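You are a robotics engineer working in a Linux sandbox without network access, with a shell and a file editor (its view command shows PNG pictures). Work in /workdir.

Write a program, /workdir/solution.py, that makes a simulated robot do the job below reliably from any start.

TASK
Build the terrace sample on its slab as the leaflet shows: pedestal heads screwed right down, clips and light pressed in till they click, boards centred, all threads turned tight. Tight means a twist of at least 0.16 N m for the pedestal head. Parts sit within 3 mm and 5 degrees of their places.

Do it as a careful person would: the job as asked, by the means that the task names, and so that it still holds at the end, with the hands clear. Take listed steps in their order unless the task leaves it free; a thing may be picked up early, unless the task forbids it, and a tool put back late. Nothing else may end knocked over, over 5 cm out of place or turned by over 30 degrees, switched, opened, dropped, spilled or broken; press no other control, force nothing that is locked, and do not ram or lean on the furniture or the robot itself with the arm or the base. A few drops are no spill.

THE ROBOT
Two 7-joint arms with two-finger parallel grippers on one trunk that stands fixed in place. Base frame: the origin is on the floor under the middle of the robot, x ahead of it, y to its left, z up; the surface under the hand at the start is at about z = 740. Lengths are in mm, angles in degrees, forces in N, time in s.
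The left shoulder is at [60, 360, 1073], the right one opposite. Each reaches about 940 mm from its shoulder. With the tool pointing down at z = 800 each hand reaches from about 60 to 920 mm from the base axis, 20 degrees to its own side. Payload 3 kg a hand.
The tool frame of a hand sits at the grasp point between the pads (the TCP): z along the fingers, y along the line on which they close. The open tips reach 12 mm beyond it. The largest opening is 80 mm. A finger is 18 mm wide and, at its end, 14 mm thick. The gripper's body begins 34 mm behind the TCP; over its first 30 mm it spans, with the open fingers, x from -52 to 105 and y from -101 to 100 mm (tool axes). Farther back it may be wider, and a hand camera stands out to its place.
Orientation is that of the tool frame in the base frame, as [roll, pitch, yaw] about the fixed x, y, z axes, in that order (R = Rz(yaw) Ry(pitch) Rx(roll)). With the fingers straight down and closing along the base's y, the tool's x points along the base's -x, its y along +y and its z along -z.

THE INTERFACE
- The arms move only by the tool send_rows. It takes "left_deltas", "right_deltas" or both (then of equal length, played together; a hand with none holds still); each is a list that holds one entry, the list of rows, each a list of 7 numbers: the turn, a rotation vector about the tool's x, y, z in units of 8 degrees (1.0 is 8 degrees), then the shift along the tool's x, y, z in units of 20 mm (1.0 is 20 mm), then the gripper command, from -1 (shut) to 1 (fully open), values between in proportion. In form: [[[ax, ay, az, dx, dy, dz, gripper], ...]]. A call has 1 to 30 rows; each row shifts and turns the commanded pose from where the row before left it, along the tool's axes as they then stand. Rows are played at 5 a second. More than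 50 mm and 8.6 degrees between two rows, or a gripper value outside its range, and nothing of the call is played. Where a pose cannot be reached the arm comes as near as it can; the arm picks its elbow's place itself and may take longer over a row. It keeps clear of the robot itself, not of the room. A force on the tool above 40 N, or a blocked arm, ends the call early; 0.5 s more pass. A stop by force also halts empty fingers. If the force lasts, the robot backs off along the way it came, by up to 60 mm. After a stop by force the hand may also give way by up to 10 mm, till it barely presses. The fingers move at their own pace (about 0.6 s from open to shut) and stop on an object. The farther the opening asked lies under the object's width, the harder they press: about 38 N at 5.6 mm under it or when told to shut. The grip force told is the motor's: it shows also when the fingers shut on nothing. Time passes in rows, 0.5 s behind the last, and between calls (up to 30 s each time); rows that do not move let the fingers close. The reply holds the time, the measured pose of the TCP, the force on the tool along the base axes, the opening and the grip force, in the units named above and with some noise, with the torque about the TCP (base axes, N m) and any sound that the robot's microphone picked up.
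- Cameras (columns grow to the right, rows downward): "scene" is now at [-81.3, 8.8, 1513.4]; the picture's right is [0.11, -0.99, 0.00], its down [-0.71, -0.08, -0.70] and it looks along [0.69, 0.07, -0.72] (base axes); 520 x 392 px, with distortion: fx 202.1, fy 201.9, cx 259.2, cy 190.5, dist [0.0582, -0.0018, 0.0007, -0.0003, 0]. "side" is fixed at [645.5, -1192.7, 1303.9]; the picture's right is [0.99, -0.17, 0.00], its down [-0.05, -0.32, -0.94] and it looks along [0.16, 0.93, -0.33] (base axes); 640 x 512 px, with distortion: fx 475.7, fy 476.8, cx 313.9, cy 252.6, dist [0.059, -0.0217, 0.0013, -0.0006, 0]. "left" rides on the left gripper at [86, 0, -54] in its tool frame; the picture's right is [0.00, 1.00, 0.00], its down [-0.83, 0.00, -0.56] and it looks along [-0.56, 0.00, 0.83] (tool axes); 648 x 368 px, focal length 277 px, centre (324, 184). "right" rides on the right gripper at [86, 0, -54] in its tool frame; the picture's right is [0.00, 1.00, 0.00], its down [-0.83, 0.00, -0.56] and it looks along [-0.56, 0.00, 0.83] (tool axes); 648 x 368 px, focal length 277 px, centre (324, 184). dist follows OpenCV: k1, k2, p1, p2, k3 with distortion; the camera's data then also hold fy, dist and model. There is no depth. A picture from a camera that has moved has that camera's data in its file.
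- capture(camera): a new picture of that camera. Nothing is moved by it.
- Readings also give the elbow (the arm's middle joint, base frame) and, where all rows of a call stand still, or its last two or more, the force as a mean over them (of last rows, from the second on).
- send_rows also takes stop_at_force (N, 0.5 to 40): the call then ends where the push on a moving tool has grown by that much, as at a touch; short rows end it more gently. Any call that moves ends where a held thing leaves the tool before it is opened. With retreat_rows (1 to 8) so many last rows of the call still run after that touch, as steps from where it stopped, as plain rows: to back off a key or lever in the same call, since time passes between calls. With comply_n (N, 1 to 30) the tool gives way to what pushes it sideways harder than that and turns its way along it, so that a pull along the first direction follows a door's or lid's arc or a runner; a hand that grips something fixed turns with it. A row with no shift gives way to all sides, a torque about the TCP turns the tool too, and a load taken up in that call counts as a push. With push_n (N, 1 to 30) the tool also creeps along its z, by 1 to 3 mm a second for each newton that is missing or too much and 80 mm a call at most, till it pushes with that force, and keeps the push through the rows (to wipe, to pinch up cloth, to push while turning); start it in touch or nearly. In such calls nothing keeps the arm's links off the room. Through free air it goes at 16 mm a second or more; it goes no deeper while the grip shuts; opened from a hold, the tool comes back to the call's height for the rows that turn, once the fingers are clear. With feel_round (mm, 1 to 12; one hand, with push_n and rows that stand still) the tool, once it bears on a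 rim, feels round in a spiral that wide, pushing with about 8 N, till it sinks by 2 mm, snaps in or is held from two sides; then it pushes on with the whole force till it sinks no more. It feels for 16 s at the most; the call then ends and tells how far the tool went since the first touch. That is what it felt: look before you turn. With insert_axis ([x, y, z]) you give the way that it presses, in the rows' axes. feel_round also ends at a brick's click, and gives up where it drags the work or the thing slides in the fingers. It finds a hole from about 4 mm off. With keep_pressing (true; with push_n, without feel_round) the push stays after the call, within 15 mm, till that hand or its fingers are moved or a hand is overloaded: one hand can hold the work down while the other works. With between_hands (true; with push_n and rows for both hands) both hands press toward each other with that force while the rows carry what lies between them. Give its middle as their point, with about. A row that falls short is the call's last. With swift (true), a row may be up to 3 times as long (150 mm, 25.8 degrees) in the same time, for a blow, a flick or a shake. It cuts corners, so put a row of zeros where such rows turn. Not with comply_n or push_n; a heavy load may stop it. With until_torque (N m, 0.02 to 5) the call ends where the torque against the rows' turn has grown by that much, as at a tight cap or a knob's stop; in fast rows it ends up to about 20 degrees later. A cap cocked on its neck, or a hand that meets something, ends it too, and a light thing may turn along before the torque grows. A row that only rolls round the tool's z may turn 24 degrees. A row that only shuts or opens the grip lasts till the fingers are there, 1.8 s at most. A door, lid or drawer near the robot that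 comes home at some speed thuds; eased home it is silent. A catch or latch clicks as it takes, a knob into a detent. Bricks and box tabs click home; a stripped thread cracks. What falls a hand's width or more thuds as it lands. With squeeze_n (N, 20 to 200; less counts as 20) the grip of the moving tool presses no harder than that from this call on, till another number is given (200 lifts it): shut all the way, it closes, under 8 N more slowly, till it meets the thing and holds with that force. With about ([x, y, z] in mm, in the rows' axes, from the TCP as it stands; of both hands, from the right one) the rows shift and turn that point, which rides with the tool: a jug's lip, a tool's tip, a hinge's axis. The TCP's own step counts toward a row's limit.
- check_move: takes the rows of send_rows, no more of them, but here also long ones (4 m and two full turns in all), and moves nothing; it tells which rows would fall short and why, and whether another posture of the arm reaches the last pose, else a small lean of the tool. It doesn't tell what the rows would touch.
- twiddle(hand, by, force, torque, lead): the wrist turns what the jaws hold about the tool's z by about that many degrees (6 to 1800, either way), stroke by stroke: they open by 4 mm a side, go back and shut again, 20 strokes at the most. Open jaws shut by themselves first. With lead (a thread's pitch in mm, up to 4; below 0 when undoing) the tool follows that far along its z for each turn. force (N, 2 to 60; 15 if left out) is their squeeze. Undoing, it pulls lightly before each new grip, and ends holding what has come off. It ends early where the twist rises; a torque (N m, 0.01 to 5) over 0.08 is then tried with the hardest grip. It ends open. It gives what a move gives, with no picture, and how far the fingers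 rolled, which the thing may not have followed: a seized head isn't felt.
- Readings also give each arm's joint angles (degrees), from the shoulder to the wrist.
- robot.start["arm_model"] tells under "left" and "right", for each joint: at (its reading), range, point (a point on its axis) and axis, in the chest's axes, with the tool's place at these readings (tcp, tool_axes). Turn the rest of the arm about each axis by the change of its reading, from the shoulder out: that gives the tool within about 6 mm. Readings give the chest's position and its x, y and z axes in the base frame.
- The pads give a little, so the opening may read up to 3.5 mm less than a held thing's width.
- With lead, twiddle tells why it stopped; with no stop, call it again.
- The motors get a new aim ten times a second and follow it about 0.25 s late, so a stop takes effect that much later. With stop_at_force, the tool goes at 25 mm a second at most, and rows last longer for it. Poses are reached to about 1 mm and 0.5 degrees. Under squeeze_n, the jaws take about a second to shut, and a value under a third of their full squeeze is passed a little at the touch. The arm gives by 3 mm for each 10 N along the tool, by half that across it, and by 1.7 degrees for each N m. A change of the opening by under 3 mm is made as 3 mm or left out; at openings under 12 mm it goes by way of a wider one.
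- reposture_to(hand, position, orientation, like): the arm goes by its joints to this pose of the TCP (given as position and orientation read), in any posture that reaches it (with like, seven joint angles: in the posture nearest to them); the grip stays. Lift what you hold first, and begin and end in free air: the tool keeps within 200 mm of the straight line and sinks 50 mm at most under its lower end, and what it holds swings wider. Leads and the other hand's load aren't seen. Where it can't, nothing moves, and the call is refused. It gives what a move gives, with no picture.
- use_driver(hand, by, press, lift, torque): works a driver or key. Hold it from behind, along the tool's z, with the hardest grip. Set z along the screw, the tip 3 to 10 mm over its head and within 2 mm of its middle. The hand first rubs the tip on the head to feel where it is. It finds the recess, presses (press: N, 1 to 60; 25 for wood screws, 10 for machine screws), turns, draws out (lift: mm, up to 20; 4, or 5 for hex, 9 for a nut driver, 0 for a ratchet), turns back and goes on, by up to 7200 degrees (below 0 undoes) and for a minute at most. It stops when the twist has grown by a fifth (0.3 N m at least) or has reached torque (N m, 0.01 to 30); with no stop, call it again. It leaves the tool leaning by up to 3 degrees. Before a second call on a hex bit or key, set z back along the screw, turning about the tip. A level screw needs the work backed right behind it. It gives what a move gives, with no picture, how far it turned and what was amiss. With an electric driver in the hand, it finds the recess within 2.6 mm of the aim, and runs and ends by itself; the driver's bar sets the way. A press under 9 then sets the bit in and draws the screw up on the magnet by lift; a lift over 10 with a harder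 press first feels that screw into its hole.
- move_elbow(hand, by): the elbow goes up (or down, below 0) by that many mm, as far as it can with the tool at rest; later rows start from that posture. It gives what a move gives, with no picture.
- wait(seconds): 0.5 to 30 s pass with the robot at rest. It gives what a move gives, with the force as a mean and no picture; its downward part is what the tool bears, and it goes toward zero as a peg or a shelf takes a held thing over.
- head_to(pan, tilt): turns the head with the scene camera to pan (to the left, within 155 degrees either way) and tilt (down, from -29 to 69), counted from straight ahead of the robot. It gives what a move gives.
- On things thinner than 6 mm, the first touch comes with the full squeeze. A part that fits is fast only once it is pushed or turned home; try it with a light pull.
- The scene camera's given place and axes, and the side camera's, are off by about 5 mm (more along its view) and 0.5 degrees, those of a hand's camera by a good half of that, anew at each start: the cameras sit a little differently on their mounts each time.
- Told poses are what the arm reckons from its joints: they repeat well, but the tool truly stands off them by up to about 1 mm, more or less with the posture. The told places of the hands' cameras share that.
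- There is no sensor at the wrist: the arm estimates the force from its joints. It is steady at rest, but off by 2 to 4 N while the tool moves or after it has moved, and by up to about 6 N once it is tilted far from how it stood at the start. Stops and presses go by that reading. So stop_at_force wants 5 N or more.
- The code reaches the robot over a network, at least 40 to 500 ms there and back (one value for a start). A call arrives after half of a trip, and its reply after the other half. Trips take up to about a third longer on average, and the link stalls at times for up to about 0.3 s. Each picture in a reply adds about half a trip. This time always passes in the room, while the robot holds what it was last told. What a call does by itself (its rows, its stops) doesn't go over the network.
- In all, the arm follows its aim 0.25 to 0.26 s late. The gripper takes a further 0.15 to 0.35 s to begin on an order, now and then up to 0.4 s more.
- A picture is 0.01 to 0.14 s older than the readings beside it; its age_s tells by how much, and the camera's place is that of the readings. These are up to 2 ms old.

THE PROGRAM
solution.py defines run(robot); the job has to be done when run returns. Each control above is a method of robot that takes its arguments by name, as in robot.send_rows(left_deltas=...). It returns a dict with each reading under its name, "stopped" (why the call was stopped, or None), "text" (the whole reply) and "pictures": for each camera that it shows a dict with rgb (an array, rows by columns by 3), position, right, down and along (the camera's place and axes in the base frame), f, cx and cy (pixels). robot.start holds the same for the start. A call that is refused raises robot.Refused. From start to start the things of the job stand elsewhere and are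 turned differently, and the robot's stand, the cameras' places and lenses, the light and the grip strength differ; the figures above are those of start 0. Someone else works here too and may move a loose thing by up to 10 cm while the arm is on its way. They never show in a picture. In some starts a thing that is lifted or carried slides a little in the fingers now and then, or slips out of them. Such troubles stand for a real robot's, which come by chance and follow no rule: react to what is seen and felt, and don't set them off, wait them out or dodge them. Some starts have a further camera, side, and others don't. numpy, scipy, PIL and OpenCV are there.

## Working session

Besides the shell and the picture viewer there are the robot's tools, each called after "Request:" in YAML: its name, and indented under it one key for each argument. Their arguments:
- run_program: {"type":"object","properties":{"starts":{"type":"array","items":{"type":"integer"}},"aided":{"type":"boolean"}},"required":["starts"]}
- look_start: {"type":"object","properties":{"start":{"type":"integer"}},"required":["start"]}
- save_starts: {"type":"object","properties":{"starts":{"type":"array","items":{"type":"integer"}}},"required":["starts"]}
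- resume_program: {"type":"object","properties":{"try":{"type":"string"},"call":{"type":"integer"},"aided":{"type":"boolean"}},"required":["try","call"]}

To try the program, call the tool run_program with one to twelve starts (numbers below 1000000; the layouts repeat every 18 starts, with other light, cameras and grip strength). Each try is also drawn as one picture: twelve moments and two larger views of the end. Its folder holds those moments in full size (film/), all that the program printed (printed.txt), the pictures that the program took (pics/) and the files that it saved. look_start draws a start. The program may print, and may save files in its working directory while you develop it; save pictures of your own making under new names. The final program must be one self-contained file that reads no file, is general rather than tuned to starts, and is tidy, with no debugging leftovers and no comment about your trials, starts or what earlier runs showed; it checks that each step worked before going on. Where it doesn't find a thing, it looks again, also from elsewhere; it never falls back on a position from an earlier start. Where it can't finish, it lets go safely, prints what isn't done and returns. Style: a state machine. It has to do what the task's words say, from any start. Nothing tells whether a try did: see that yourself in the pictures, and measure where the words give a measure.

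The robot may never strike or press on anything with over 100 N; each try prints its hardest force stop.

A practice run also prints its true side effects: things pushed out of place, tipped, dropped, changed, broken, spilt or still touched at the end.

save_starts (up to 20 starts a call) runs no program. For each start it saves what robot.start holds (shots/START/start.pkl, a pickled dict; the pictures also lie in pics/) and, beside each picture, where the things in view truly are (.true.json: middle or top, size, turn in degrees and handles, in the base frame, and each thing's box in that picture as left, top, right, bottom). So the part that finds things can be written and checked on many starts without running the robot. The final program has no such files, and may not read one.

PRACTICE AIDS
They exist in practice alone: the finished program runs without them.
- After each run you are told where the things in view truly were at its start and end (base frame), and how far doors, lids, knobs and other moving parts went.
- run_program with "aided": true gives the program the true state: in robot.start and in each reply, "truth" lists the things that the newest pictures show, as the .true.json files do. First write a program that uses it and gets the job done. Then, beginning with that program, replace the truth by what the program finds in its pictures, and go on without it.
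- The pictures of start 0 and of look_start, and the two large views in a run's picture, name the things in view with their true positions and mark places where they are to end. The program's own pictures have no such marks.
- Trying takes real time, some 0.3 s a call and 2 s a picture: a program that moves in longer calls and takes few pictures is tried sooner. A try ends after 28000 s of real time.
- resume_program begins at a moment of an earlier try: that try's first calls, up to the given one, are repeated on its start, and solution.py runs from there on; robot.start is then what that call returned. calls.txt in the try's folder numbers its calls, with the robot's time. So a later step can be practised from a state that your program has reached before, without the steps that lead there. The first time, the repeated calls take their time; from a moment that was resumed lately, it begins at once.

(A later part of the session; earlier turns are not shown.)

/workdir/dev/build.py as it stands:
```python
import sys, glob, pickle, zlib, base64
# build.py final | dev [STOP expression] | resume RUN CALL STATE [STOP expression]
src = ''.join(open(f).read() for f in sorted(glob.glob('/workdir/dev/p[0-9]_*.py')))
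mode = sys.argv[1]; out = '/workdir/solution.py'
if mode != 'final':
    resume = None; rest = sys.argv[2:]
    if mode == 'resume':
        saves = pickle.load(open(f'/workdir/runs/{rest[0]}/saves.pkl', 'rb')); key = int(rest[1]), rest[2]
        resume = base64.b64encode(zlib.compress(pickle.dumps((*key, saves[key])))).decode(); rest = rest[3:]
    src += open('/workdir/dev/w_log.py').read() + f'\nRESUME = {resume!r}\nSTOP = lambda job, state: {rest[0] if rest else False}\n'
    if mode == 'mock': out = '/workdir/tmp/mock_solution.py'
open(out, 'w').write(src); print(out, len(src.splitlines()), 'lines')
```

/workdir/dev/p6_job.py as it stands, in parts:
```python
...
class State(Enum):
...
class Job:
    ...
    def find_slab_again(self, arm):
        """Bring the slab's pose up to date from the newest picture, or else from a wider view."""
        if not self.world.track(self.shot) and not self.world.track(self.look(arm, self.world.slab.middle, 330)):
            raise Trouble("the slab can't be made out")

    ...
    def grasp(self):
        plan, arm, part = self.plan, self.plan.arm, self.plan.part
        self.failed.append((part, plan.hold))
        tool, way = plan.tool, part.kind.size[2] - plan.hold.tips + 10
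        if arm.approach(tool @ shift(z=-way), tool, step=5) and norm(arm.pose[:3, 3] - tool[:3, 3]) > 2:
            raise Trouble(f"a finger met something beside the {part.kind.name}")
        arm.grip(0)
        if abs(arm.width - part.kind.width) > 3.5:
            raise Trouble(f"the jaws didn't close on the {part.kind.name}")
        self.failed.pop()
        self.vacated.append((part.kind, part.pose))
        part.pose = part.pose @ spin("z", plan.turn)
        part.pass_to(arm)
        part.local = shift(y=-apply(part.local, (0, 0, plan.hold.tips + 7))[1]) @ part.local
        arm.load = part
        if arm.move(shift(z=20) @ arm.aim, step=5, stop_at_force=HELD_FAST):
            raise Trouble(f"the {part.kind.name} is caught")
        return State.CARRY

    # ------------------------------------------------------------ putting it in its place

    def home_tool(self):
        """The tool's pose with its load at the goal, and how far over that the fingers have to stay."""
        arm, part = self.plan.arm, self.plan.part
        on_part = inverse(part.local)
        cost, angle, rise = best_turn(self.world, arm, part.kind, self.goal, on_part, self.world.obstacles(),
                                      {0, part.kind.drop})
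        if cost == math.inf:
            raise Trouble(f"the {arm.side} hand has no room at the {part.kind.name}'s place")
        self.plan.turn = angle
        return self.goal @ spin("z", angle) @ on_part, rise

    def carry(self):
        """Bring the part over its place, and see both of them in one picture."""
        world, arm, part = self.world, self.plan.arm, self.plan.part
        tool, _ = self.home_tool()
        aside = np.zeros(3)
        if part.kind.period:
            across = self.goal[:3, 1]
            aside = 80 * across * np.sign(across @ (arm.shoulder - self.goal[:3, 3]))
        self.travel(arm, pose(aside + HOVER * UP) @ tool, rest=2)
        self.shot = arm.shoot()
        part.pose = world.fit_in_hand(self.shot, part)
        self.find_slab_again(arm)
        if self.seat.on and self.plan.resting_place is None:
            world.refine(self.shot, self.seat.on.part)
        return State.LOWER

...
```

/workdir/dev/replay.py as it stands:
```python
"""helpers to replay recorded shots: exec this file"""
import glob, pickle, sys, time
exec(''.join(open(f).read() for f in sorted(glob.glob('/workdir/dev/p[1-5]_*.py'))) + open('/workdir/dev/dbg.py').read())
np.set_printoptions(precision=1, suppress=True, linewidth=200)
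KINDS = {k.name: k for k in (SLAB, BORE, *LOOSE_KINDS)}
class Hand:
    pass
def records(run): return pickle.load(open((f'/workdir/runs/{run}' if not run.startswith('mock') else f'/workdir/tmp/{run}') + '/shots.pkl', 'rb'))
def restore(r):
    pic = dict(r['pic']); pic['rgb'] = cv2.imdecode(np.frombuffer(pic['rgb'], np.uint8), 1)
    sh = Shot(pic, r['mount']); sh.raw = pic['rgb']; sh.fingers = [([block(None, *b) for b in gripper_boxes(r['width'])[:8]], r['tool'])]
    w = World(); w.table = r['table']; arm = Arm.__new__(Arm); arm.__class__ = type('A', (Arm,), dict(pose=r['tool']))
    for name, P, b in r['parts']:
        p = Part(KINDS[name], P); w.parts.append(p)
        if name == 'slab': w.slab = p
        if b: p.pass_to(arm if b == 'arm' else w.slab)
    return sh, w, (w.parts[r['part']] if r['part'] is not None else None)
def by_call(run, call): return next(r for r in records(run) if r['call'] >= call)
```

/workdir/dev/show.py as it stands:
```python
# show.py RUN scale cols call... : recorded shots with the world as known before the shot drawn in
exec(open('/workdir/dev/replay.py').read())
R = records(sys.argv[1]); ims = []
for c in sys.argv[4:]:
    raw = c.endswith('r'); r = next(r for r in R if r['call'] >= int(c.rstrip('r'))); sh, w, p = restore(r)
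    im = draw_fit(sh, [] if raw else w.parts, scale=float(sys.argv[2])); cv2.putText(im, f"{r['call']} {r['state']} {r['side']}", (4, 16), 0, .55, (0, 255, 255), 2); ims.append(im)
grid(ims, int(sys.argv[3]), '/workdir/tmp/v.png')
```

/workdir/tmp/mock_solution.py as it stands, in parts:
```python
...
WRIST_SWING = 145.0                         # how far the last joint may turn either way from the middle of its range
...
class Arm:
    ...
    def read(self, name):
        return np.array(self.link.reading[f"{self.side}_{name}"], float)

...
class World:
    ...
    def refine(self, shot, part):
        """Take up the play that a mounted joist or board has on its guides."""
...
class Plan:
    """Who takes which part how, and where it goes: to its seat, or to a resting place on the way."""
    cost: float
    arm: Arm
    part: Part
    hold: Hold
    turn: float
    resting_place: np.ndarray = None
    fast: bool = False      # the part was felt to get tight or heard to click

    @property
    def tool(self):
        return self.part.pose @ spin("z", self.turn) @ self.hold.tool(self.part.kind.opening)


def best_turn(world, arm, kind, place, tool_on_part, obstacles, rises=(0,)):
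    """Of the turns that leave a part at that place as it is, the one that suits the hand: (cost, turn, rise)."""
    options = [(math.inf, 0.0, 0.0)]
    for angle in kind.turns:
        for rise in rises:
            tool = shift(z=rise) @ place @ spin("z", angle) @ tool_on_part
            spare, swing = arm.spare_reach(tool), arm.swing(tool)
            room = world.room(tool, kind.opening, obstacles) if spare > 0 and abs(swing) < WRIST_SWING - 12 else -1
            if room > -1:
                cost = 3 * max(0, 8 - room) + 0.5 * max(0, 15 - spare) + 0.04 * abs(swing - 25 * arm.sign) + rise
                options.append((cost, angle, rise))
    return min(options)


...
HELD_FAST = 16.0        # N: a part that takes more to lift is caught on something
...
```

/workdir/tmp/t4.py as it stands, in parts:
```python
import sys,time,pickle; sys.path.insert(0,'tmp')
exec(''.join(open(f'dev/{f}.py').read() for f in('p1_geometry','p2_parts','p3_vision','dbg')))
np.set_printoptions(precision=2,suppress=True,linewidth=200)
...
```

```bash
cd /workdir && sed -n 28,48p tmp/mock5/log.txt | cut -c1-260; grep -n "touched" -B3 -A3 tmp/mock0/log.txt | cut -c1-230 | head -24
```

```text
[155] t324 GRASP>CARRY cpu0.2 w50.0
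[159] t328 CARRY>LOWER cpu0.3 head [591.3 -24.6 847.7] err [-0.3 -0.3  0.2] tilt 0.1/0 inhand [ 0.  -0.  24.2] [ 0.1 -0.   0. ] | slab [677.9  56.8 740.2] err [-0.1 -0.2  0.2] dyaw -0.0 tilt 0.0/0
[161] t332 LOWER>RELEASE cpu0.1 off [-0.   0.1 11.4] F[0.  0.  4.8]
[165] t392 SCREW>CHECK cpu1.2
[191] t397 CHECK>CHOOSE cpu0.4 head [591.4 -24.7 778.2] err [-0.3 -0.1  0.2] tilt 0.0/0 | slab [677.9  56.9 740.2] err [-0.1 -0.1  0.2] dyaw 0.0 tilt 0.0/0
[193] t397 CHOOSE>SIGHT cpu1.0 seat4 right pad [ 593.1 -387.9  740.1] Hold(tips=1.5, roll=0, pitch=-20, cost=20) turn 15 cost 28 
[193] t401 SIGHT>GRASP cpu0.6 pad [ 592.6 -388.1  740.2] err [-0.4 -0.1  0.2] tilt 0.0/0
[195] t407 GRASP>CARRY cpu0.1 w39.0
[199] t412 CARRY>LOWER cpu0.4 pad [764.5 138.4 874.3] err [-0.4 -0.3  0.1] tilt 0.2/0 inhand [ 3.3 -0.  15.9] [ 0.  19.8 -0. ] | slab [677.8  56.9 740.3] err [-0.2 -0.1  0.3] dyaw 0.0 tilt 0.0/0
LOWER: the right hand has no room at the pad's place
[201] t412 LOWER>RECOVER cpu0.0 off [ 0.1 -0.  69.7] F[0. 0. 0.]
[201] t414 RECOVER>CARRY cpu0.1
CARRY: the right hand has no room at the pad's place
[202] t414 CARRY>RECOVER cpu0.0
[202] t416 RECOVER>CARRY cpu0.1
CARRY: the right hand has no room at the pad's place
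[203] t416 CARRY>RECOVER cpu0.0
[203] t418 RECOVER>CARRY cpu0.1
CARRY: the right hand has no room at the pad's place
[204] t418 CARRY>RECOVER cpu0.0
[204] t420 RECOVER>CARRY cpu0.1
129-[451] t814 SIGHT>GRASP cpu0.2 drilled board [772.  385.3 740.6] err [-0.   0.3  0.6] dyaw 0.0 tilt 0.0/0
130-[453] t821 GRASP>CARRY cpu0.1 w57.6
131-[457] t825 CARRY>LOWER cpu0.2 drilled board [609.6  65.8 906.6] err [-0.   0.3  0.1] dyaw 0.0 tilt 0.1/0 inhand [-0.   0.  25.4] [ 0.  -0.1 -0. ] | slab [689.6  60.2 740.3] err [-0.4  0.2  0.3] dyaw 0.1 tilt 0.0/0
132:   mock: touched board [689.5  60.2 868.5]
133:   mock: touched board [689.5  60.2 868.5]
134-[459] t830 LOWER>RELEASE cpu0.1 off [-0.   0.   6.5] F[0. 0. 0.]
135-   mock: fell drilled board 6.6
136-[464] t835 CHECK>CHOOSE cpu0.3 drilled board [689.5  60.  837. ] err [0.  0.1 0.7] dyaw 0.0 tilt 0.0/0 | slab [689.7  60.2 740.7] err [-0.3  0.2  0.7] dyaw 0.0 tilt 0.0/0
```

```bash
cd /workdir && cat > dev/ed.py <<'E'
def sub(f, old, new, count=1):
    s=open(f).read(); assert s.count(old)>=1, (f, old); open(f,'w').write(s.replace(old,new,count))
def between(f, a, b, new):
    s=open(f).read(); i=s.index(a); j=s.index(b,i); open(f,'w').write(s[:i]+new+s[j:])
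G,P,V,A,W,J=[f'/workdir/dev/{n}.py' for n in('p1_geometry','p2_parts','p3_vision','p4_arms','p5_world','p6_job')]
E
python3 - <<'E'
exec(open('/workdir/dev/ed.py').read())
sub(W,'obstacles, rises=(0,)):','obstacles, rises=(0,), leeway=0.0):')
sub(W,'''            room = world.room(tool, kind.opening, obstacles) if spare > 0 and abs(swing) < WRIST_SWING - 12 else -1
            if room > -1:
''','''            if spare < -leeway or abs(swing) > WRIST_SWING - 12 + leeway:
                continue
            room = world.room(tool, kind.opening, obstacles)
            if room > -1 - leeway / 2:
''')
sub(W,'''    fast: bool = False ''','''    setbacks: int = 0       # how often it went wrong with the part in the hand
    fast: bool = False ''')
sub(J,'''                                      {0, part.kind.drop})''','''                                      {0, part.kind.drop}, leeway=5)''')
sub(J,'''        self.find_slab_again(arm)
        if self.seat.on and self.plan.resting_place is None:
            world.refine(self.shot, self.seat.on.part)
''','''        if self.plan.resting_place is None:
            self.find_slab_again(arm)
            if self.seat.on:
                world.refine(self.shot, self.seat.on.part)
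''')
sub(J,'''stop_at_force=HELD_FAST):
                    return State.CARRY
''','''stop_at_force=HELD_FAST):
                    self.plan.setbacks += 1
                    if self.plan.setbacks == 2:
                        self.plan.resting_place = self.vacated[-1][1]
                        self.failed.append((arm.load, self.plan.hold))
                    return State.CARRY
''')
E
python3 dev/build.py mock && (timeout 550 python3 dev/mock.py 4 > tmp/a.txt & timeout 550 python3 dev/mock.py 5 > tmp/b.txt; wait); cat tmp/a.txt tmp/b.txt; grep -v "^\[" tmp/mock4/log.txt tmp/mock5/log.txt | head -20
```

```text
/workdir/tmp/mock_solution.py 1573 lines
layout 4
153 log lines; last: [513] t929 PARK>DONE cpu0.1

layout 5
149 log lines; last: [498] t906 PARK>DONE cpu0.0

tmp/mock4/log.txt:   mock: touched joist [ 932.8 -217.1  778.6]
tmp/mock4/log.txt:   mock: touched joist [ 915.5 -220.   777.1]
tmp/mock4/log.txt:   mock: touched board [669.6  81.8 868.1]
tmp/mock4/log.txt:   mock: touched board [669.6  81.8 868.1]
tmp/mock4/log.txt:   mock: fell drilled board 6.5
tmp/mock5/log.txt:   mock: touched joist [943.1 366.8 778.7]
tmp/mock5/log.txt:   mock: touched joist [925.4 367.  776.9]
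tmp/mock5/log.txt:   mock: COLLISION joist [903.4 366.8 777.9] 0.9
tmp/mock5/log.txt:   mock: touched board [677.8  57.  868.6]
tmp/mock5/log.txt:   mock: touched board [677.8  57.  868.6]
tmp/mock5/log.txt:   mock: fell drilled board 6.7
```

```bash
cd /workdir && python3 dev/build.py dev
```

```text
/workdir/solution.py 1573 lines
```

Request:
run_program:
  starts: [1,2,3,13]
  aided: true

```text
start 1: the program ran to its end; ended at 856 s after 416 calls; force stops 0; side effects: none; picture: runs/011_start1/film.png
truly, at the start (base frame, mm): pedestal slab middle [718.0, 64.0, 766.0], turned -92.0 degrees; joist pad middle [705.0, -290.0, 744.0], turned -90.0 degrees; joist pad middle [709.0, -371.0, 744.0], turned -94.0 degrees; joist pad middle [767.0, -300.0, 744.0], turned -90.0 degrees; joist pad middle [799.0, -408.0, 744.0], turned -88.0 degrees; aluminium joist middle [852.0, 325.0, 752.0], turned -3.0 degrees; aluminium joist middle [895.0, -266.0, 752.0], turned -13.0 degrees; reeded teak board middle [601.0, 379.0, 750.0], turned -88.0 degrees; drilled teak board middle [779.0, 372.0, 750.0], turned -92.0 degrees; reeded teak board middle [686.0, 390.0, 750.0], turned -90.0 degrees; pedestal head middle [714.0, -133.0, 766.0], turned -92.0 degrees; pedestal head middle [710.0, -219.0, 766.0], turned -88.0 degrees; pedestal head middle [790.0, -140.0, 766.0], turned -95.0 degrees; pedestal head middle [785.0, -213.0, 766.0], turned -90.0 degrees; board clip middle [589.0, -177.0, 754.0], turned -102.0 degrees; board clip middle [579.0, -224.0, 754.0], turned -102.0 degrees
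truly, at the end (base frame, mm): pedestal slab middle [685.0, 66.0, 766.0], turned -94.0 degrees; joist pad middle [767.0, -19.0, 807.0], turned -78.0 degrees; joist pad middle [603.0, 152.0, 807.0], turned -52.0 degrees; joist pad middle [591.0, -8.0, 807.0], turned -63.0 degrees; joist pad middle [777.0, 140.0, 807.0], turned -32.0 degrees; aluminium joist middle [852.0, 325.0, 752.0], turned -3.0 degrees; aluminium joist middle [893.0, -266.0, 752.0], turned -13.0 degrees; reeded teak board middle [601.0, 379.0, 750.0], turned -88.0 degrees; drilled teak board middle [779.0, 372.0, 750.0], turned -92.0 degrees; reeded teak board middle [686.0, 390.0, 750.0], turned -90.0 degrees; pedestal head middle [778.0, 140.0, 804.0], turned -61.0 degrees; pedestal head middle [602.0, 151.0, 804.0], turned -48.0 degrees; pedestal head middle [592.0, -8.0, 804.0], turned -71.0 degrees; pedestal head middle [767.0, -20.0, 804.0], turned -61.0 degrees; board clip middle [589.0, -177.0, 754.0], turned -102.0 degrees; board clip middle [579.0, -224.0, 754.0], turned -102.0 degrees
94 log lines; last: [412] t856 PARK>DONE cpu0.0
LOWER: the joist doesn't go into its place
LOWER: the joist doesn't go into its place
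LOWER: the joist doesn't go into its place
LOWER: the joist doesn't go into its place
LOWER: the joist doesn't go into its place
LOWER: the joist doesn't go into its place
LOWER: the joist doesn't go into its place
Not done: joist, joist, clip, clip, clip, clip, clip, clip, board, board, drilled board, light

start 2: the program ran to its end; ended at 804 s after 454 calls; force stops 0; side effects: none; picture: runs/011_start2/film.png
truly, at the start (base frame, mm): pedestal slab middle [736.0, 66.0, 766.0], turned -87.0 degrees; joist pad middle [706.0, -294.0, 744.0], turned -79.0 degrees; joist pad middle [661.0, -375.0, 744.0], turned -97.0 degrees; joist pad middle [777.0, -294.0, 744.0], turned -115.0 degrees; joist pad middle [812.0, -383.0, 744.0], turned -81.0 degrees; aluminium joist middle [855.0, 420.0, 752.0], turned 11.0 degrees; aluminium joist middle [855.0, -225.0, 752.0], turned -2.0 degrees; reeded teak board middle [594.0, 373.0, 750.0], turned -92.0 degrees; drilled teak board middle [769.0, 377.0, 750.0], turned -90.0 degrees; reeded teak board middle [680.0, 396.0, 750.0], turned -92.0 degrees; pedestal head middle [712.0, -117.0, 766.0], turned -92.0 degrees; pedestal head middle [708.0, -194.0, 766.0], turned -94.0 degrees; pedestal head middle [785.0, -130.0, 766.0], turned -90.0 degrees; pedestal head middle [783.0, -208.0, 766.0], turned -93.0 degrees; board clip middle [583.0, -144.0, 754.0], turned -87.0 degrees; board clip middle [586.0, -192.0, 754.0], turned -87.0 degrees
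truly, at the end (base frame, mm): pedestal slab middle [670.0, 65.0, 766.0], turned -89.0 degrees; joist pad middle [579.0, 143.0, 807.0], turned -46.0 degrees; joist pad middle [759.0, -14.0, 807.0], turned -64.0 degrees; joist pad middle [583.0, -17.0, 807.0], turned -87.0 degrees; joist pad middle [756.0, 146.0, 807.0], turned -50.0 degrees; aluminium joist middle [855.0, 420.0, 752.0], turned 11.0 degrees; aluminium joist middle [853.0, -226.0, 752.0], turned -2.0 degrees; reeded teak board middle [594.0, 373.0, 750.0], turned -92.0 degrees; drilled teak board middle [769.0, 377.0, 750.0], turned -90.0 degrees; reeded teak board middle [680.0, 396.0, 750.0], turned -92.0 degrees; pedestal head middle [756.0, 146.0, 804.0], turned -62.0 degrees; pedestal head middle [580.0, 143.0, 804.0], turned -49.0 degrees; pedestal head middle [583.0, -17.0, 804.0], turned -75.0 degrees; pedestal head middle [759.0, -13.0, 804.0], turned -63.0 degrees; board clip middle [583.0, -144.0, 754.0], turned -87.0 degrees; board clip middle [586.0, -192.0, 754.0], turned -87.0 degrees
114 log lines; last: [450] t804 PARK>DONE cpu0.0
CHECK: the pad doesn't sit in its place
CHECK: the pad doesn't sit in its place
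CARRY: the pad left the fingers
LOWER: the joist doesn't go into its place
LOWER: the joist doesn't go into its place
LOWER: the joist doesn't go into its place
LOWER: the joist doesn't go into its place
LOWER: the joist doesn't go into its place
LOWER: the joist doesn't go into its place
LOWER: the joist doesn't go into its place
Not done: joist, joist, clip, clip, clip, clip, clip, clip, board, board, drilled board, light

start 3: the program ran to its end; ended at 1248 s after 766 calls; force stops 0; side effects: none; picture: runs/011_start3/film.png
truly, at the start (base frame, mm): pedestal slab middle [708.0, 61.0, 766.0], turned -91.0 degrees; joist pad middle [715.0, -288.0, 744.0], turned -83.0 degrees; joist pad middle [706.0, -366.0, 744.0], turned -97.0 degrees; joist pad middle [790.0, -297.0, 744.0], turned -87.0 degrees; joist pad middle [795.0, -371.0, 744.0], turned -82.0 degrees; aluminium joist middle [868.0, 398.0, 752.0], turned 2.0 degrees; aluminium joist middle [893.0, -237.0, 752.0], turned 11.0 degrees; reeded teak board middle [577.0, 337.0, 750.0], turned -92.0 degrees; drilled teak board middle [765.0, 377.0, 750.0], turned -84.0 degrees; reeded teak board middle [667.0, 411.0, 750.0], turned -90.0 degrees; pedestal head middle [711.0, -122.0, 766.0], turned -81.0 degrees; pedestal head middle [706.0, -200.0, 766.0], turned -79.0 degrees; pedestal head middle [808.0, -119.0, 766.0], turned -93.0 degrees; pedestal head middle [783.0, -215.0, 766.0], turned -105.0 degrees; board clip middle [576.0, -168.0, 754.0], turned -95.0 degrees; board clip middle [571.0, -216.0, 754.0], turned -95.0 degrees
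truly, at the end (base frame, mm): pedestal slab middle [682.0, 61.0, 766.0], turned -93.0 degrees; joist pad middle [773.0, 137.0, 807.0], turned -40.0 degrees; joist pad middle [598.0, 145.0, 807.0], turned -54.0 degrees; joist pad middle [591.0, -16.0, 807.0], turned -59.0 degrees; joist pad middle [766.0, -23.0, 807.0], turned -54.0 degrees; aluminium joist middle [685.0, 141.0, 823.0], turned 87.0 degrees; aluminium joist middle [678.0, -19.0, 823.0], turned -93.0 degrees; reeded teak board middle [748.0, 58.0, 846.0], turned -92.0 degrees; drilled teak board middle [681.0, 61.0, 846.0], turned -93.0 degrees; reeded teak board middle [616.0, 63.0, 846.0], turned -93.0 degrees; pedestal head middle [774.0, 137.0, 804.0], turned -39.0 degrees; pedestal head middle [598.0, 144.0, 804.0], turned -36.0 degrees; pedestal head middle [591.0, -15.0, 804.0], turned -111.0 degrees; pedestal head middle [767.0, -23.0, 804.0], turned -77.0 degrees; board clip middle [685.0, 141.0, 837.0], turned -68.0 degrees; board clip middle [612.0, -16.0, 837.0], turned -71.0 degrees
217 log lines; last: [765] t1248 PARK>DONE cpu0.0
CHECK: the pad doesn't sit in its place
LOWER: the joist doesn't go into its place
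LOWER: the joist doesn't go into its place
LOWER: the joist doesn't go into its place
LOWER: the joist doesn't go into its place
LOWER: the joist left the fingers
DRAG: the joist isn't where it was
LOWER: the board doesn't go into its place
LOWER: the board doesn't go into its place
LOWER: the board doesn't go into its place
LOWER: the left arm was stopped: stopped in row 2 (left hand): the held thing left the tool; the commanded pose is now t
RECOVER: the board left the fingers
GRASP: a finger met something bes

start 13: the program ran to its end; ended at 883 s after 456 calls; force stops 0; side effects: none; picture: runs/011_start13/film.png
truly, at the start (base frame, mm): pedestal slab middle [734.0, 69.0, 766.0], turned -84.0 degrees; joist pad middle [712.0, -292.0, 744.0], turned -94.0 degrees; joist pad middle [656.0, -385.0, 744.0], turned -123.0 degrees; joist pad middle [775.0, -284.0, 744.0], turned -89.0 degrees; joist pad middle [777.0, -356.0, 744.0], turned -112.0 degrees; aluminium joist middle [878.0, 374.0, 752.0], turned 0.0 degrees; aluminium joist middle [877.0, -267.0, 752.0], turned 16.0 degrees; reeded teak board middle [595.0, 398.0, 750.0], turned -85.0 degrees; drilled teak board middle [804.0, 363.0, 750.0], turned -95.0 degrees; reeded teak board middle [709.0, 402.0, 750.0], turned -94.0 degrees; pedestal head middle [717.0, -144.0, 766.0], turned -91.0 degrees; pedestal head middle [693.0, -219.0, 766.0], turned -92.0 degrees; pedestal head middle [788.0, -140.0, 766.0], turned -89.0 degrees; pedestal head middle [785.0, -213.0, 766.0], turned -90.0 degrees; board clip middle [580.0, -142.0, 754.0], turned -91.0 degrees; board clip middle [579.0, -190.0, 754.0], turned -91.0 degrees
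truly, at the end (base frame, mm): pedestal slab middle [668.0, 72.0, 766.0], turned -89.0 degrees; joist pad middle [578.0, 151.0, 807.0], turned -77.0 degrees; joist pad middle [754.0, 154.0, 807.0], turned -87.0 degrees; joist pad middle [757.0, -6.0, 807.0], turned -73.0 degrees; joist pad middle [581.0, -9.0, 807.0], turned -82.0 degrees; aluminium joist middle [877.0, 375.0, 752.0], turned 0.0 degrees; aluminium joist middle [623.0, 77.0, 802.0], turned 31.0 degrees; reeded teak board middle [595.0, 398.0, 750.0], turned -85.0 degrees; drilled teak board middle [804.0, 363.0, 750.0], turned -95.0 degrees; reeded teak board middle [709.0, 402.0, 750.0], turned -94.0 degrees; pedestal head middle [754.0, 153.0, 804.0], turned -77.0 degrees; pedestal head middle [757.0, -7.0, 804.0], turned -61.0 degrees; pedestal head middle [581.0, -10.0, 804.0], turned -44.0 degrees; pedestal head middle [578.0, 150.0, 804.0], turned -67.0 degrees; board clip middle [580.0, -142.0, 754.0], turned -91.0 degrees; board clip middle [579.0, -190.0, 754.0], turned -91.0 degrees
116 log lines; last: [452] t883 PARK>DONE cpu0.0
CHECK: the pad doesn't sit in its place
CHECK: the pad doesn't sit in its place
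CHECK: the pad doesn't sit in its place
LOWER: the joist doesn't go into its place
CARRY: the joist left the fingers
LOWER: the joist doesn't go into its place
LOWER: the joist doesn't go into its place
LOWER: the joist doesn't go into its place
LOWER: the joist doesn't go into its place
LOWER: the joist doesn't go into its place
Not done: joist, joist, clip, clip, clip, clip, clip, clip, board, board, drilled board, light
```

```bash
cd /workdir; cut -c1-250 runs/011_start1/log.txt | sed -n 1,75p
```

```text
[0] t0 FIND_SLAB>CALIBRATE cpu3.6
[0] t29 CALIBRATE>SURVEY cpu0.8 | slab [718.4  64.8 739.8] err [0.4 0.8 0.3] dyaw 0.1 tilt 0.0/0 left [1.3 2.3 1.4] [-2.  2.  0.] right [ 0.7  0.4 -2.9] [ 4. -0. -5.]
[14] t47 SURVEY>DRAW_SLAB cpu14.0 | slab [718.4  64.8 739.8] err [0.4 0.8 0.3] dyaw 0.1 tilt 0.0/0 slab[718  64 739] holder[ 596 -259  739] head[ 710 -220  739] head[ 789 -141  739] head[ 784 -214  739] head[ 714 -134  739] pad[ 767 -299  739] pad[ 7
[19] t80 DRAW_SLAB>CHOOSE cpu0.2 | slab [686.   65.  739.8] err [0.  0.  0.3] dyaw 0.4 tilt 0.0/0
[31] t80 CHOOSE>SIGHT cpu1.3 seat0 left head [ 714.3 -134.8  739.8] Hold(tips=12, roll=0, pitch=-12, cost=12) turn 315 cost 14 
[31] t90 SIGHT>GRASP cpu0.6 head [ 714.2 -133.2  739.7] err [ 0.2 -0.2  0.2] tilt 0.0/0
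[34] t100 GRASP>CARRY cpu0.0 w49.6
[38] t103 CARRY>LOWER cpu0.2 head [776.5 142.7 847.8] err [ 0.6 -0.4 -0.8] tilt 0.4/0 inhand [ 2.9 -0.4 26.3] [ 0.  12.3  0.2] | slab [686.   64.1 739.6] err [ 0.  -0.9  0.1] dyaw 0.1 tilt 0.0/0
[40] t108 LOWER>RELEASE cpu0.0 off [-0.   0.2 10.6] F[-0.3  1.7  1.9]
[44] t166 SCREW>CHECK cpu0.1
[70] t169 CHECK>CHOOSE cpu0.2 head [776.4 141.9 777.6] err [ 0.4 -0.1  0.1] tilt 0.0/0 | slab [685.6  65.1 739.6] err [0.6 0.1 0.1] dyaw -0.0 tilt 0.0/0
[72] t169 CHOOSE>SIGHT cpu0.2 seat1 right head [ 785.3 -213.8  739.7] Hold(tips=12, roll=0, pitch=0, cost=0) turn 30 cost 3 
[72] t178 SIGHT>GRASP cpu0.4 head [ 785.5 -213.4  739.7] err [ 0.5 -0.4  0.2] tilt 0.0/0
[75] t187 GRASP>CARRY cpu0.0 w50.8
[79] t189 CARRY>LOWER cpu0.2 head [770.9 -18.6 846.2] err [ 0.8  0.3 -0.3] tilt 0.2/0 inhand [-0.9 -0.6 24.3] [-0.2 -0.8  0.3] | slab [685.6  65.3 740.2] err [0.6 0.3 0.7] dyaw 0.2 tilt 0.0/0
[81] t195 LOWER>RELEASE cpu0.0 off [ 0.2 -0.3 10.1] F[ 1.2 -0.3  0.5]
[85] t256 SCREW>CHECK cpu0.1
[111] t261 CHECK>CHOOSE cpu0.3 head [769.9 -18.7 777.2] err [ 0.9  0.3 -0.3] tilt 0.0/0 | slab [685.4  65.  739.2] err [ 0.4 -0.  -0.3] dyaw 0.6 tilt 0.0/0
[113] t261 CHOOSE>SIGHT cpu0.3 seat2 right head [ 711.  -219.3  739.9] Hold(tips=12, roll=0, pitch=0, cost=0) turn 30 cost 0 
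[113] t265 SIGHT>GRASP cpu0.6 head [ 710.5 -219.   739.9] err [ 0.5 -0.   0.4] tilt 0.0/0
[115] t274 GRASP>CARRY cpu0.0 w50.8
[119] t278 CARRY>LOWER cpu0.2 head [602.2 150.7 846.9] err [ 1.1  0.6 -0.7] tilt 0.3/0 inhand [-1.  -0.5 25.2] [-0.1 -0.  -0.2] | slab [686.3  66.  739.5] err [1.3 1.  0. ] dyaw 0.5 tilt 0.0/0
[121] t283 LOWER>RELEASE cpu0.0 off [ 0.2  0.3 10.7] F[0.2 0.  0.8]
[125] t346 SCREW>CHECK cpu0.1
[151] t351 CHECK>CHOOSE cpu0.3 head [602.7 150.9 778. ] err [ 0.7 -0.1  0.5] tilt 0.0/0 | slab [686.3  66.2 740. ] err [0.3 0.2 0.5] dyaw -0.1 tilt 0.0/0
[153] t351 CHOOSE>SIGHT cpu0.1 seat3 right head [ 790.  -139.9  739.6] Hold(tips=12, roll=0, pitch=0, cost=0) turn 45 cost 0 
[153] t355 SIGHT>GRASP cpu0.2 head [ 790.8 -139.8  739.6] err [0.8 0.2 0.1] tilt 0.0/0
[155] t363 GRASP>CARRY cpu0.0 w49.9
[159] t367 CARRY>LOWER cpu0.2 head [594.6  -8.6 848. ] err [ 0.7  0.3 -0.5] tilt 0.2/0 inhand [-0.9 -0.4 24.5] [-0.1  0.1  0. ] | slab [686.2  66.7 739.3] err [ 0.2  0.7 -0.2] dyaw -0.1 tilt 0.0/0
[161] t372 LOWER>RELEASE cpu0.0 off [-0.4  0.3 11.2] F[0.2 0.6 0.4]
[165] t431 SCREW>CHECK cpu0.1
[191] t437 CHECK>CHOOSE cpu0.3 head [592.6  -7.7 777.7] err [0.6 0.3 0.2] tilt 0.0/0 | slab [685.3  66.7 739.7] err [0.3 0.7 0.2] dyaw 0.5 tilt 0.0/0
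[193] t437 CHOOSE>SIGHT cpu2.1 seat4 right pad [ 800.  -407.7  739.8] Hold(tips=1.5, roll=0, pitch=0, cost=0) turn 15 cost 1 RELAY
[193] t443 SIGHT>GRASP cpu0.3 pad [ 799.5 -407.8  739.9] err [ 0.5  0.2 -0.1] tilt 0.0/0
[195] t451 GRASP>CARRY cpu0.0 w38.3
[199] t456 CARRY>LOWER cpu0.2 pad [686.1  66.9 823.9] err [ 1.1  1.9 -1.1] tilt 0.3/0 inhand [-0.9 -0.4 15.2] [-0.2 -0.1  0. ] | slab [685.3  66.7 739.7] err [0.3 0.7 0.2] dyaw 0.5 tilt 0.0/0
[201] t462 LOWER>RELEASE cpu0.1 off [ 0.9 -0.  -0.5] F[-0.5 -1.3  4.2]
[206] t465 CHOOSE>SIGHT cpu1.5 seat4 left pad [685.3  66.7 754.7] Hold(tips=1.5, roll=0, pitch=0, cost=0) turn 255 cost 1 
[206] t476 SIGHT>GRASP cpu0.3 pad [685.7  65.5 754.7] err [-0.3  0.5 -0.3] tilt 0.0/0
[209] t483 GRASP>CARRY cpu0.0 w37.7
[213] t485 CARRY>LOWER cpu0.2 pad [779.6 141.4 875. ] err [ 0.5 -0.6 -1. ] tilt 0.6/0 inhand [-0.2  0.5 15.8] [-0.6 -0.3  0. ] | slab [685.2  65.9 738.6] err [ 0.2 -0.1 -0.9] dyaw 0.2 tilt 0.0/0
[215] t492 LOWER>RELEASE cpu0.0 off [-0.  -0.1 -0.5] F[0.1 1.  2.2]
[220] t500 CHECK>CHOOSE cpu0.8 pad [777.  139.4 803.5] err [ 0.  -0.6  0.5] tilt 0.0/0 | slab [684.4  64.8 739.2] err [-0.6 -1.2 -0.3] dyaw 0.6 tilt 0.0/0
[224] t500 CHOOSE>SIGHT cpu0.3 seat5 right pad [ 705.7 -290.1  739.9] Hold(tips=1.5, roll=0, pitch=0, cost=0) turn 30 cost 1 
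[224] t508 SIGHT>GRASP cpu0.5 pad [ 705.5 -290.1  740. ] err [ 0.5 -0.1 -0. ] tilt 0.0/0
[227] t517 GRASP>CARRY cpu0.0 w39.4
[232] t520 CARRY>LOWER cpu0.2 pad [767.3 -20.9 874. ] err [ 1.3  1.1 -1. ] tilt 0.3/0 inhand [-0.5 -0.9 14.3] [ 0.   0.2 -0. ] | slab [685.   65.7 739.6] err [-0.  -0.3  0.1] dyaw 0.4 tilt 0.0/0
[234] t526 LOWER>RELEASE cpu0.0 off [ 0.1  0.2 -1.4] F[-0.2 -0.2  1.5]
[239] t531 CHECK>CHOOSE cpu0.2 pad [767.7 -19.6 803.2] err [0.7 0.4 0.2] tilt 0.0/0 | slab [684.9  65.8 738.9] err [-0.1 -0.2 -0.6] dyaw 0.4 tilt 0.0/0
[241] t531 CHOOSE>SIGHT cpu0.1 seat6 right pad [ 709.6 -371.   740. ] Hold(tips=1.5, roll=0, pitch=0, cost=0) turn 15 cost 0 
[241] t535 SIGHT>GRASP cpu0.3 pad [ 709.1 -371.6  740.1] err [ 0.1 -0.6  0.1] tilt 0.0/0
[243] t543 GRASP>CARRY cpu0.0 w38.0
[247] t547 CARRY>LOWER cpu0.2 pad [602.3 151.  874.4] err [ 1.3  0.1 -0.6] tilt 0.2/0 inhand [-0.5 -0.8 13.9] [0.5 0.2 0.1] | slab [685.8  66.5 739.1] err [ 0.8  0.5 -0.4] dyaw 0.4 tilt 0.0/0
[249] t555 LOWER>RELEASE cpu0.1 off [ 0.4 -0.1 -0.7] F[-0.8 -2.5  4.5]
[255] t560 CHECK>CHOOSE cpu0.3 pad [602.7 151.6 804.2] err [0.7 0.6 1.2] tilt 0.0/0 | slab [685.7  66.3 739.9] err [0.7 0.3 0.4] dyaw 0.5 tilt 0.0/0
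[257] t560 CHOOSE>SIGHT cpu0.1 seat7 right pad [ 766.5 -300.   740. ] Hold(tips=1.5, roll=0, pitch=0, cost=0) turn 30 cost 0 
[257] t564 SIGHT>GRASP cpu0.5 pad [ 767.3 -299.7  740. ] err [ 0.3  0.3 -0. ] tilt 0.0/0
[259] t572 GRASP>CARRY cpu0.0 w38.9
[263] t576 CARRY>LOWER cpu0.3 pad [592.8  -7.1 874.6] err [ 0.9  0.9 -0.4] tilt 0.4/0 inhand [-1.  -0.4 15.6] [-0.1 -0.2  0.2] | slab [685.2  66.8 738.9] err [ 0.2  0.8 -0.6] dyaw 0.4 tilt 0.0/0
[265] t582 LOWER>RELEASE cpu0.1 off [-0.2  0.4 -0.6] F[0.9 0.1 1.1]
[270] t587 CHECK>CHOOSE cpu0.4 pad [592.5  -7.8 803.5] err [1.5 0.2 0.5] tilt 0.0/0 | slab [685.3  66.5 739.2] err [ 0.3  0.5 -0.3] dyaw 0.4 tilt 0.0/0
[272] t587 CHOOSE>SIGHT cpu0.0 seat8 right joist [ 894.5 -266.1  739.7] Hold(tips=3, roll=-19, pitch=0, cost=19) turn 0 cost 29 
[272] t591 SIGHT>GRASP cpu0.5 joist [ 895.6 -266.4  739.7] err [ 0.6 -0.4 -0.3] dyaw -0.0 tilt 0.0/0
[274] t600 GRASP>CARRY cpu0.0 w37.4
[278] t605 CARRY>LOWER cpu0.2 joist [684.7  67.3 881.6] err [0.7 2.4 1.7] dyaw 0.5 tilt 0.3/2 inhand [-0.1  3.3 27.6] [-19.   0.   0.] | slab [684.8  67.  739. ] err [-0.2  1.  -0.5] dyaw 0.3 tilt 0.0/0
LOWER: the joist doesn't go into its place
[280] t634 LOWER>RECOVER cpu0.1 off [-0.3  1.4 38.7] F[ 0.5  0.3 -4.2]
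[296] t636 RECOVER>CARRY cpu0.0
[297] t637 CARRY>LOWER cpu0.3 joist [684.6  67.  880.5] err [1.6 2.  2.6] dyaw 0.2 tilt 0.1/5 inhand [-0.1  3.3 27.6] [-19.   0.   0.] | slab [684.9  67.1 739. ] err [-0.1  1.1 -0.5] dyaw 0.4 tilt 0.0/0
LOWER: the joist doesn't go into its place
[299] t666 LOWER>RECOVER cpu0.1 off [-0.7  0.6 38.8] F[ 0.7  0.7 -2.9]
[315] t668 RECOVER>CARRY cpu0.0
[316] t673 CARRY>LOWER cpu0.1 joist [ 818.8 -247.9  810.5] err [1.9 0.2 2.6] dyaw 0.3 tilt 0.3/8 inhand [-0.1  3.3 27.6] [-19.   0.   0.] | slab [684.9  67.1 739. ] err [-0.1  1.1 -0.5] dyaw 0.4 tilt 0.0/0
LOWER: the joist doesn't go into its place
[318] t704 LOWER>RECOVER cpu0.1 off [ 1.6 -0.5 38.7] F[-1.6 -0.7 -2.4]
```

```bash
cd /workdir && awk '$1+0>=273 && $1+0<=300 || (p && /fit/){print; p=1} $1+0>300{p=0}' runs/011_start1/log2.txt | cut -c1-170 | head -60; python3 dev/show.py 011_start1 1.0 2 274 280 280r 299
```

```text
  273 SIGHT t591.1 r n11 [829.1, -312.8, 904.9] [-161.0, 0.0, -103.0] F[-0.4, -0.3, 0.6] Tz-0.19 w46.1 
      fit joist at [ 894.5 -266.1  739.7] moved [-0.  -1.1 -0. ] [ 0.   0.  -0.1] 271/279=0.97 L0.98
      fit joist at [ 892.9 -272.9  739.7] moved [ 6.9 -1.1 -0. ] [ 0.   0.  -0.1] 271/279=0.97 L0.98
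      fit joist at [ 896.1 -259.3  739.7] moved [ 1.5 -1.2 -0. ] [ 0.   0.  -0.1] 224/272=0.82 L0.54
      fit joist at [ 891.4 -279.8  739.7] moved [ 5.2 -1.1 -0. ] [ 0.   0.  -0.1] 227/290=0.78 L0.51
      fit joist at [ 897.6 -252.5  739.7] moved [-4.6 -1.1 -0. ] [ 0.   0.  -0.1] 215/270=0.80 L0.43
  275 GRASP t594.2 r n7 [882.2, -263.0, 796.3] [-161.0, 0.0, -103.0] F[-1.1, -1.0, 1.4] Tz-0.07 w46.1 
  276 GRASP t596.4 r n7 [893.3, -266.1, 767.4] [-161.0, 0.0, -103.0] F[-1.6, -0.2, 2.3] Tz-0.19 w46.1 
  277 GRASP t598.3 r n1 [893.7, -266.1, 768.2] [-161.0, 0.0, -103.0] F[-0.1, -0.7, 2.8] Tz-0.18 w37.7 
  278 GRASP t599.9 r n4 [892.9, -265.9, 787.3] [-161.1, 0.0, -103.0] F[-0.7, -0.3, -1.7] Tz-0.13 w37.4 
  279 CARRY t605.1 r n22 [684.4, 61.5, 908.8] [-161.2, -0.2, -3.5] F[1.7, 0.3, -2.8] Tz-0.02 w37.4 
      fit joist at [684.7  67.3 881.6] moved [0. 0. 0.] [0. 0. 0.] 0/0=0.00 L0.00
      fit joist at [684.9  70.1 881.8] moved [0. 0. 0.] [0. 0. 0.] 0/0=0.00 L0.00
      fit joist at [685.1  72.8 882.5] moved [0. 0. 0.] [0. 0. 0.] 0/0=0.00 L0.00
      fit slab at [685.3  66.5 739.8] moved [-0.5  0.4 -0.7] [ 0.   0.  -0.1] 248/303=0.82 L0.78
  281 LOWER t607.2 r n3 [689.3, 140.8, 892.2] [-161.3, -0.3, -3.6] F[0.9, -0.3, -2.8] Tz-0.09 w37.4 
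  282 LOWER t608.6 r n3 [689.0, 141.3, 865.5] [-161.3, -0.2, -3.5] F[1.1, -0.5, -2.0] Tz-0.09 w37.4 
  283 LOWER t611.6 r n10 [690.0, 141.3, 841.0] [-161.3, -0.1, -3.6] F[2.2, 2.2, -0.4] Tz-0.09 w37.1 ['stopped in row 10 (right hand): the force on the tool changed by as 
  284 LOWER t613.2 r n4 [689.2, 140.6, 877.4] [-161.3, -0.2, -3.5] F[1.4, 2.1, -3.5] Tz-0.04 w36.8 
  285 LOWER t614.4 r n2 [691.4, 140.9, 865.7] [-161.3, -0.2, -3.5] F[1.0, 0.3, -2.4] Tz-0.02 w36.8 
  286 LOWER t617.4 r n10 [691.1, 141.0, 841.6] [-161.3, -0.2, -3.7] F[0.3, 1.3, -0.5] Tz-0.12 w36.8 ['stopped in row 10 (right hand): the force on the tool changed by as 
  287 LOWER t619.0 r n4 [690.9, 140.1, 877.0] [-161.3, -0.2, -3.5] F[0.6, 0.8, -3.6] Tz-0.18 w36.8 
  288 LOWER t620.2 r n2 [687.2, 140.1, 865.7] [-161.2, -0.2, -3.5] F[1.7, -0.6, -3.1] Tz-0.08 w36.8 
  289 LOWER t623.0 r n10 [689.5, 141.1, 842.7] [-160.9, -0.5, -3.8] F[5.7, 2.2, -3.8] Tz-0.05 w36.8 ['stopped in row 10 (right hand): the force on the tool changed by as 
  290 LOWER t624.6 r n4 [686.8, 140.2, 877.9] [-161.0, 0.0, -3.8] F[1.0, 2.6, -3.9] Tz-0.2 w36.8 
  291 LOWER t625.8 r n2 [689.3, 138.9, 865.9] [-161.0, 0.0, -3.8] F[1.2, 0.1, -2.9] Tz-0.11 w36.8 
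  292 LOWER t627.8 r n10 [689.4, 139.5, 856.1] [-160.6, -0.1, -3.8] F[1.6, 2.3, -2.3] Tz-0.12 w36.8 ['stopped in row 6 (right hand): the force on the tool changed by as m
  293 LOWER t629.2 r n3 [688.7, 138.1, 877.0] [-161.1, -0.1, -3.8] F[1.0, 1.1, -4.0] Tz-0.1 w36.8 
  294 LOWER t630.4 r n2 [689.3, 142.2, 864.7] [-161.1, -0.1, -3.8] F[1.6, -0.3, -1.7] Tz-0.11 w36.8 
  295 LOWER t632.3 r n10 [689.8, 141.6, 857.2] [-161.1, -0.1, -3.8] F[0.3, 0.4, -3.9] Tz-0.13 w36.8 ['stopped in row 5 (right hand): the force on the tool changed by as m
  296 LOWER t633.7 r n3 [689.4, 142.3, 877.2] [-161.1, -0.1, -3.8] F[0.5, 0.3, -4.2] Tz-0.12 w36.8 
  297 RECOVER t635.7 r n6 [689.4, 142.0, 906.9] [-161.1, -0.1, -3.8] F[2.4, 1.4, -5.0] Tz-0.12 w36.8 
  298 CARRY t637.3 r n4 [684.3, 61.1, 907.7] [-161.1, -0.1, -3.8] F[0.8, 1.8, -2.3] Tz-0.07 w36.8 
      fit joist at [684.6  67.  880.5] moved [0. 0. 0.] [0. 0. 0.] 0/0=0.00 L0.00
      fit joist at [684.8  69.8 880.7] moved [0. 0. 0.] [0. 0. 0.] 0/0=0.00 L0.00
      fit joist at [685.   72.5 881.4] moved [0. 0. 0.] [0. 0. 0.] 0/0=0.00 L0.00
      fit slab at [684.8  67.  739.8] moved [ 0.1  0.1 -0.8] [0. 0. 0.] 248/310=0.80 L0.76
  300 LOWER t639.4 r n3 [689.4, 140.7, 891.2] [-161.2, 0.1, -3.7] F[0.1, -0.3, -2.4] Tz-0.07 w36.8 
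```

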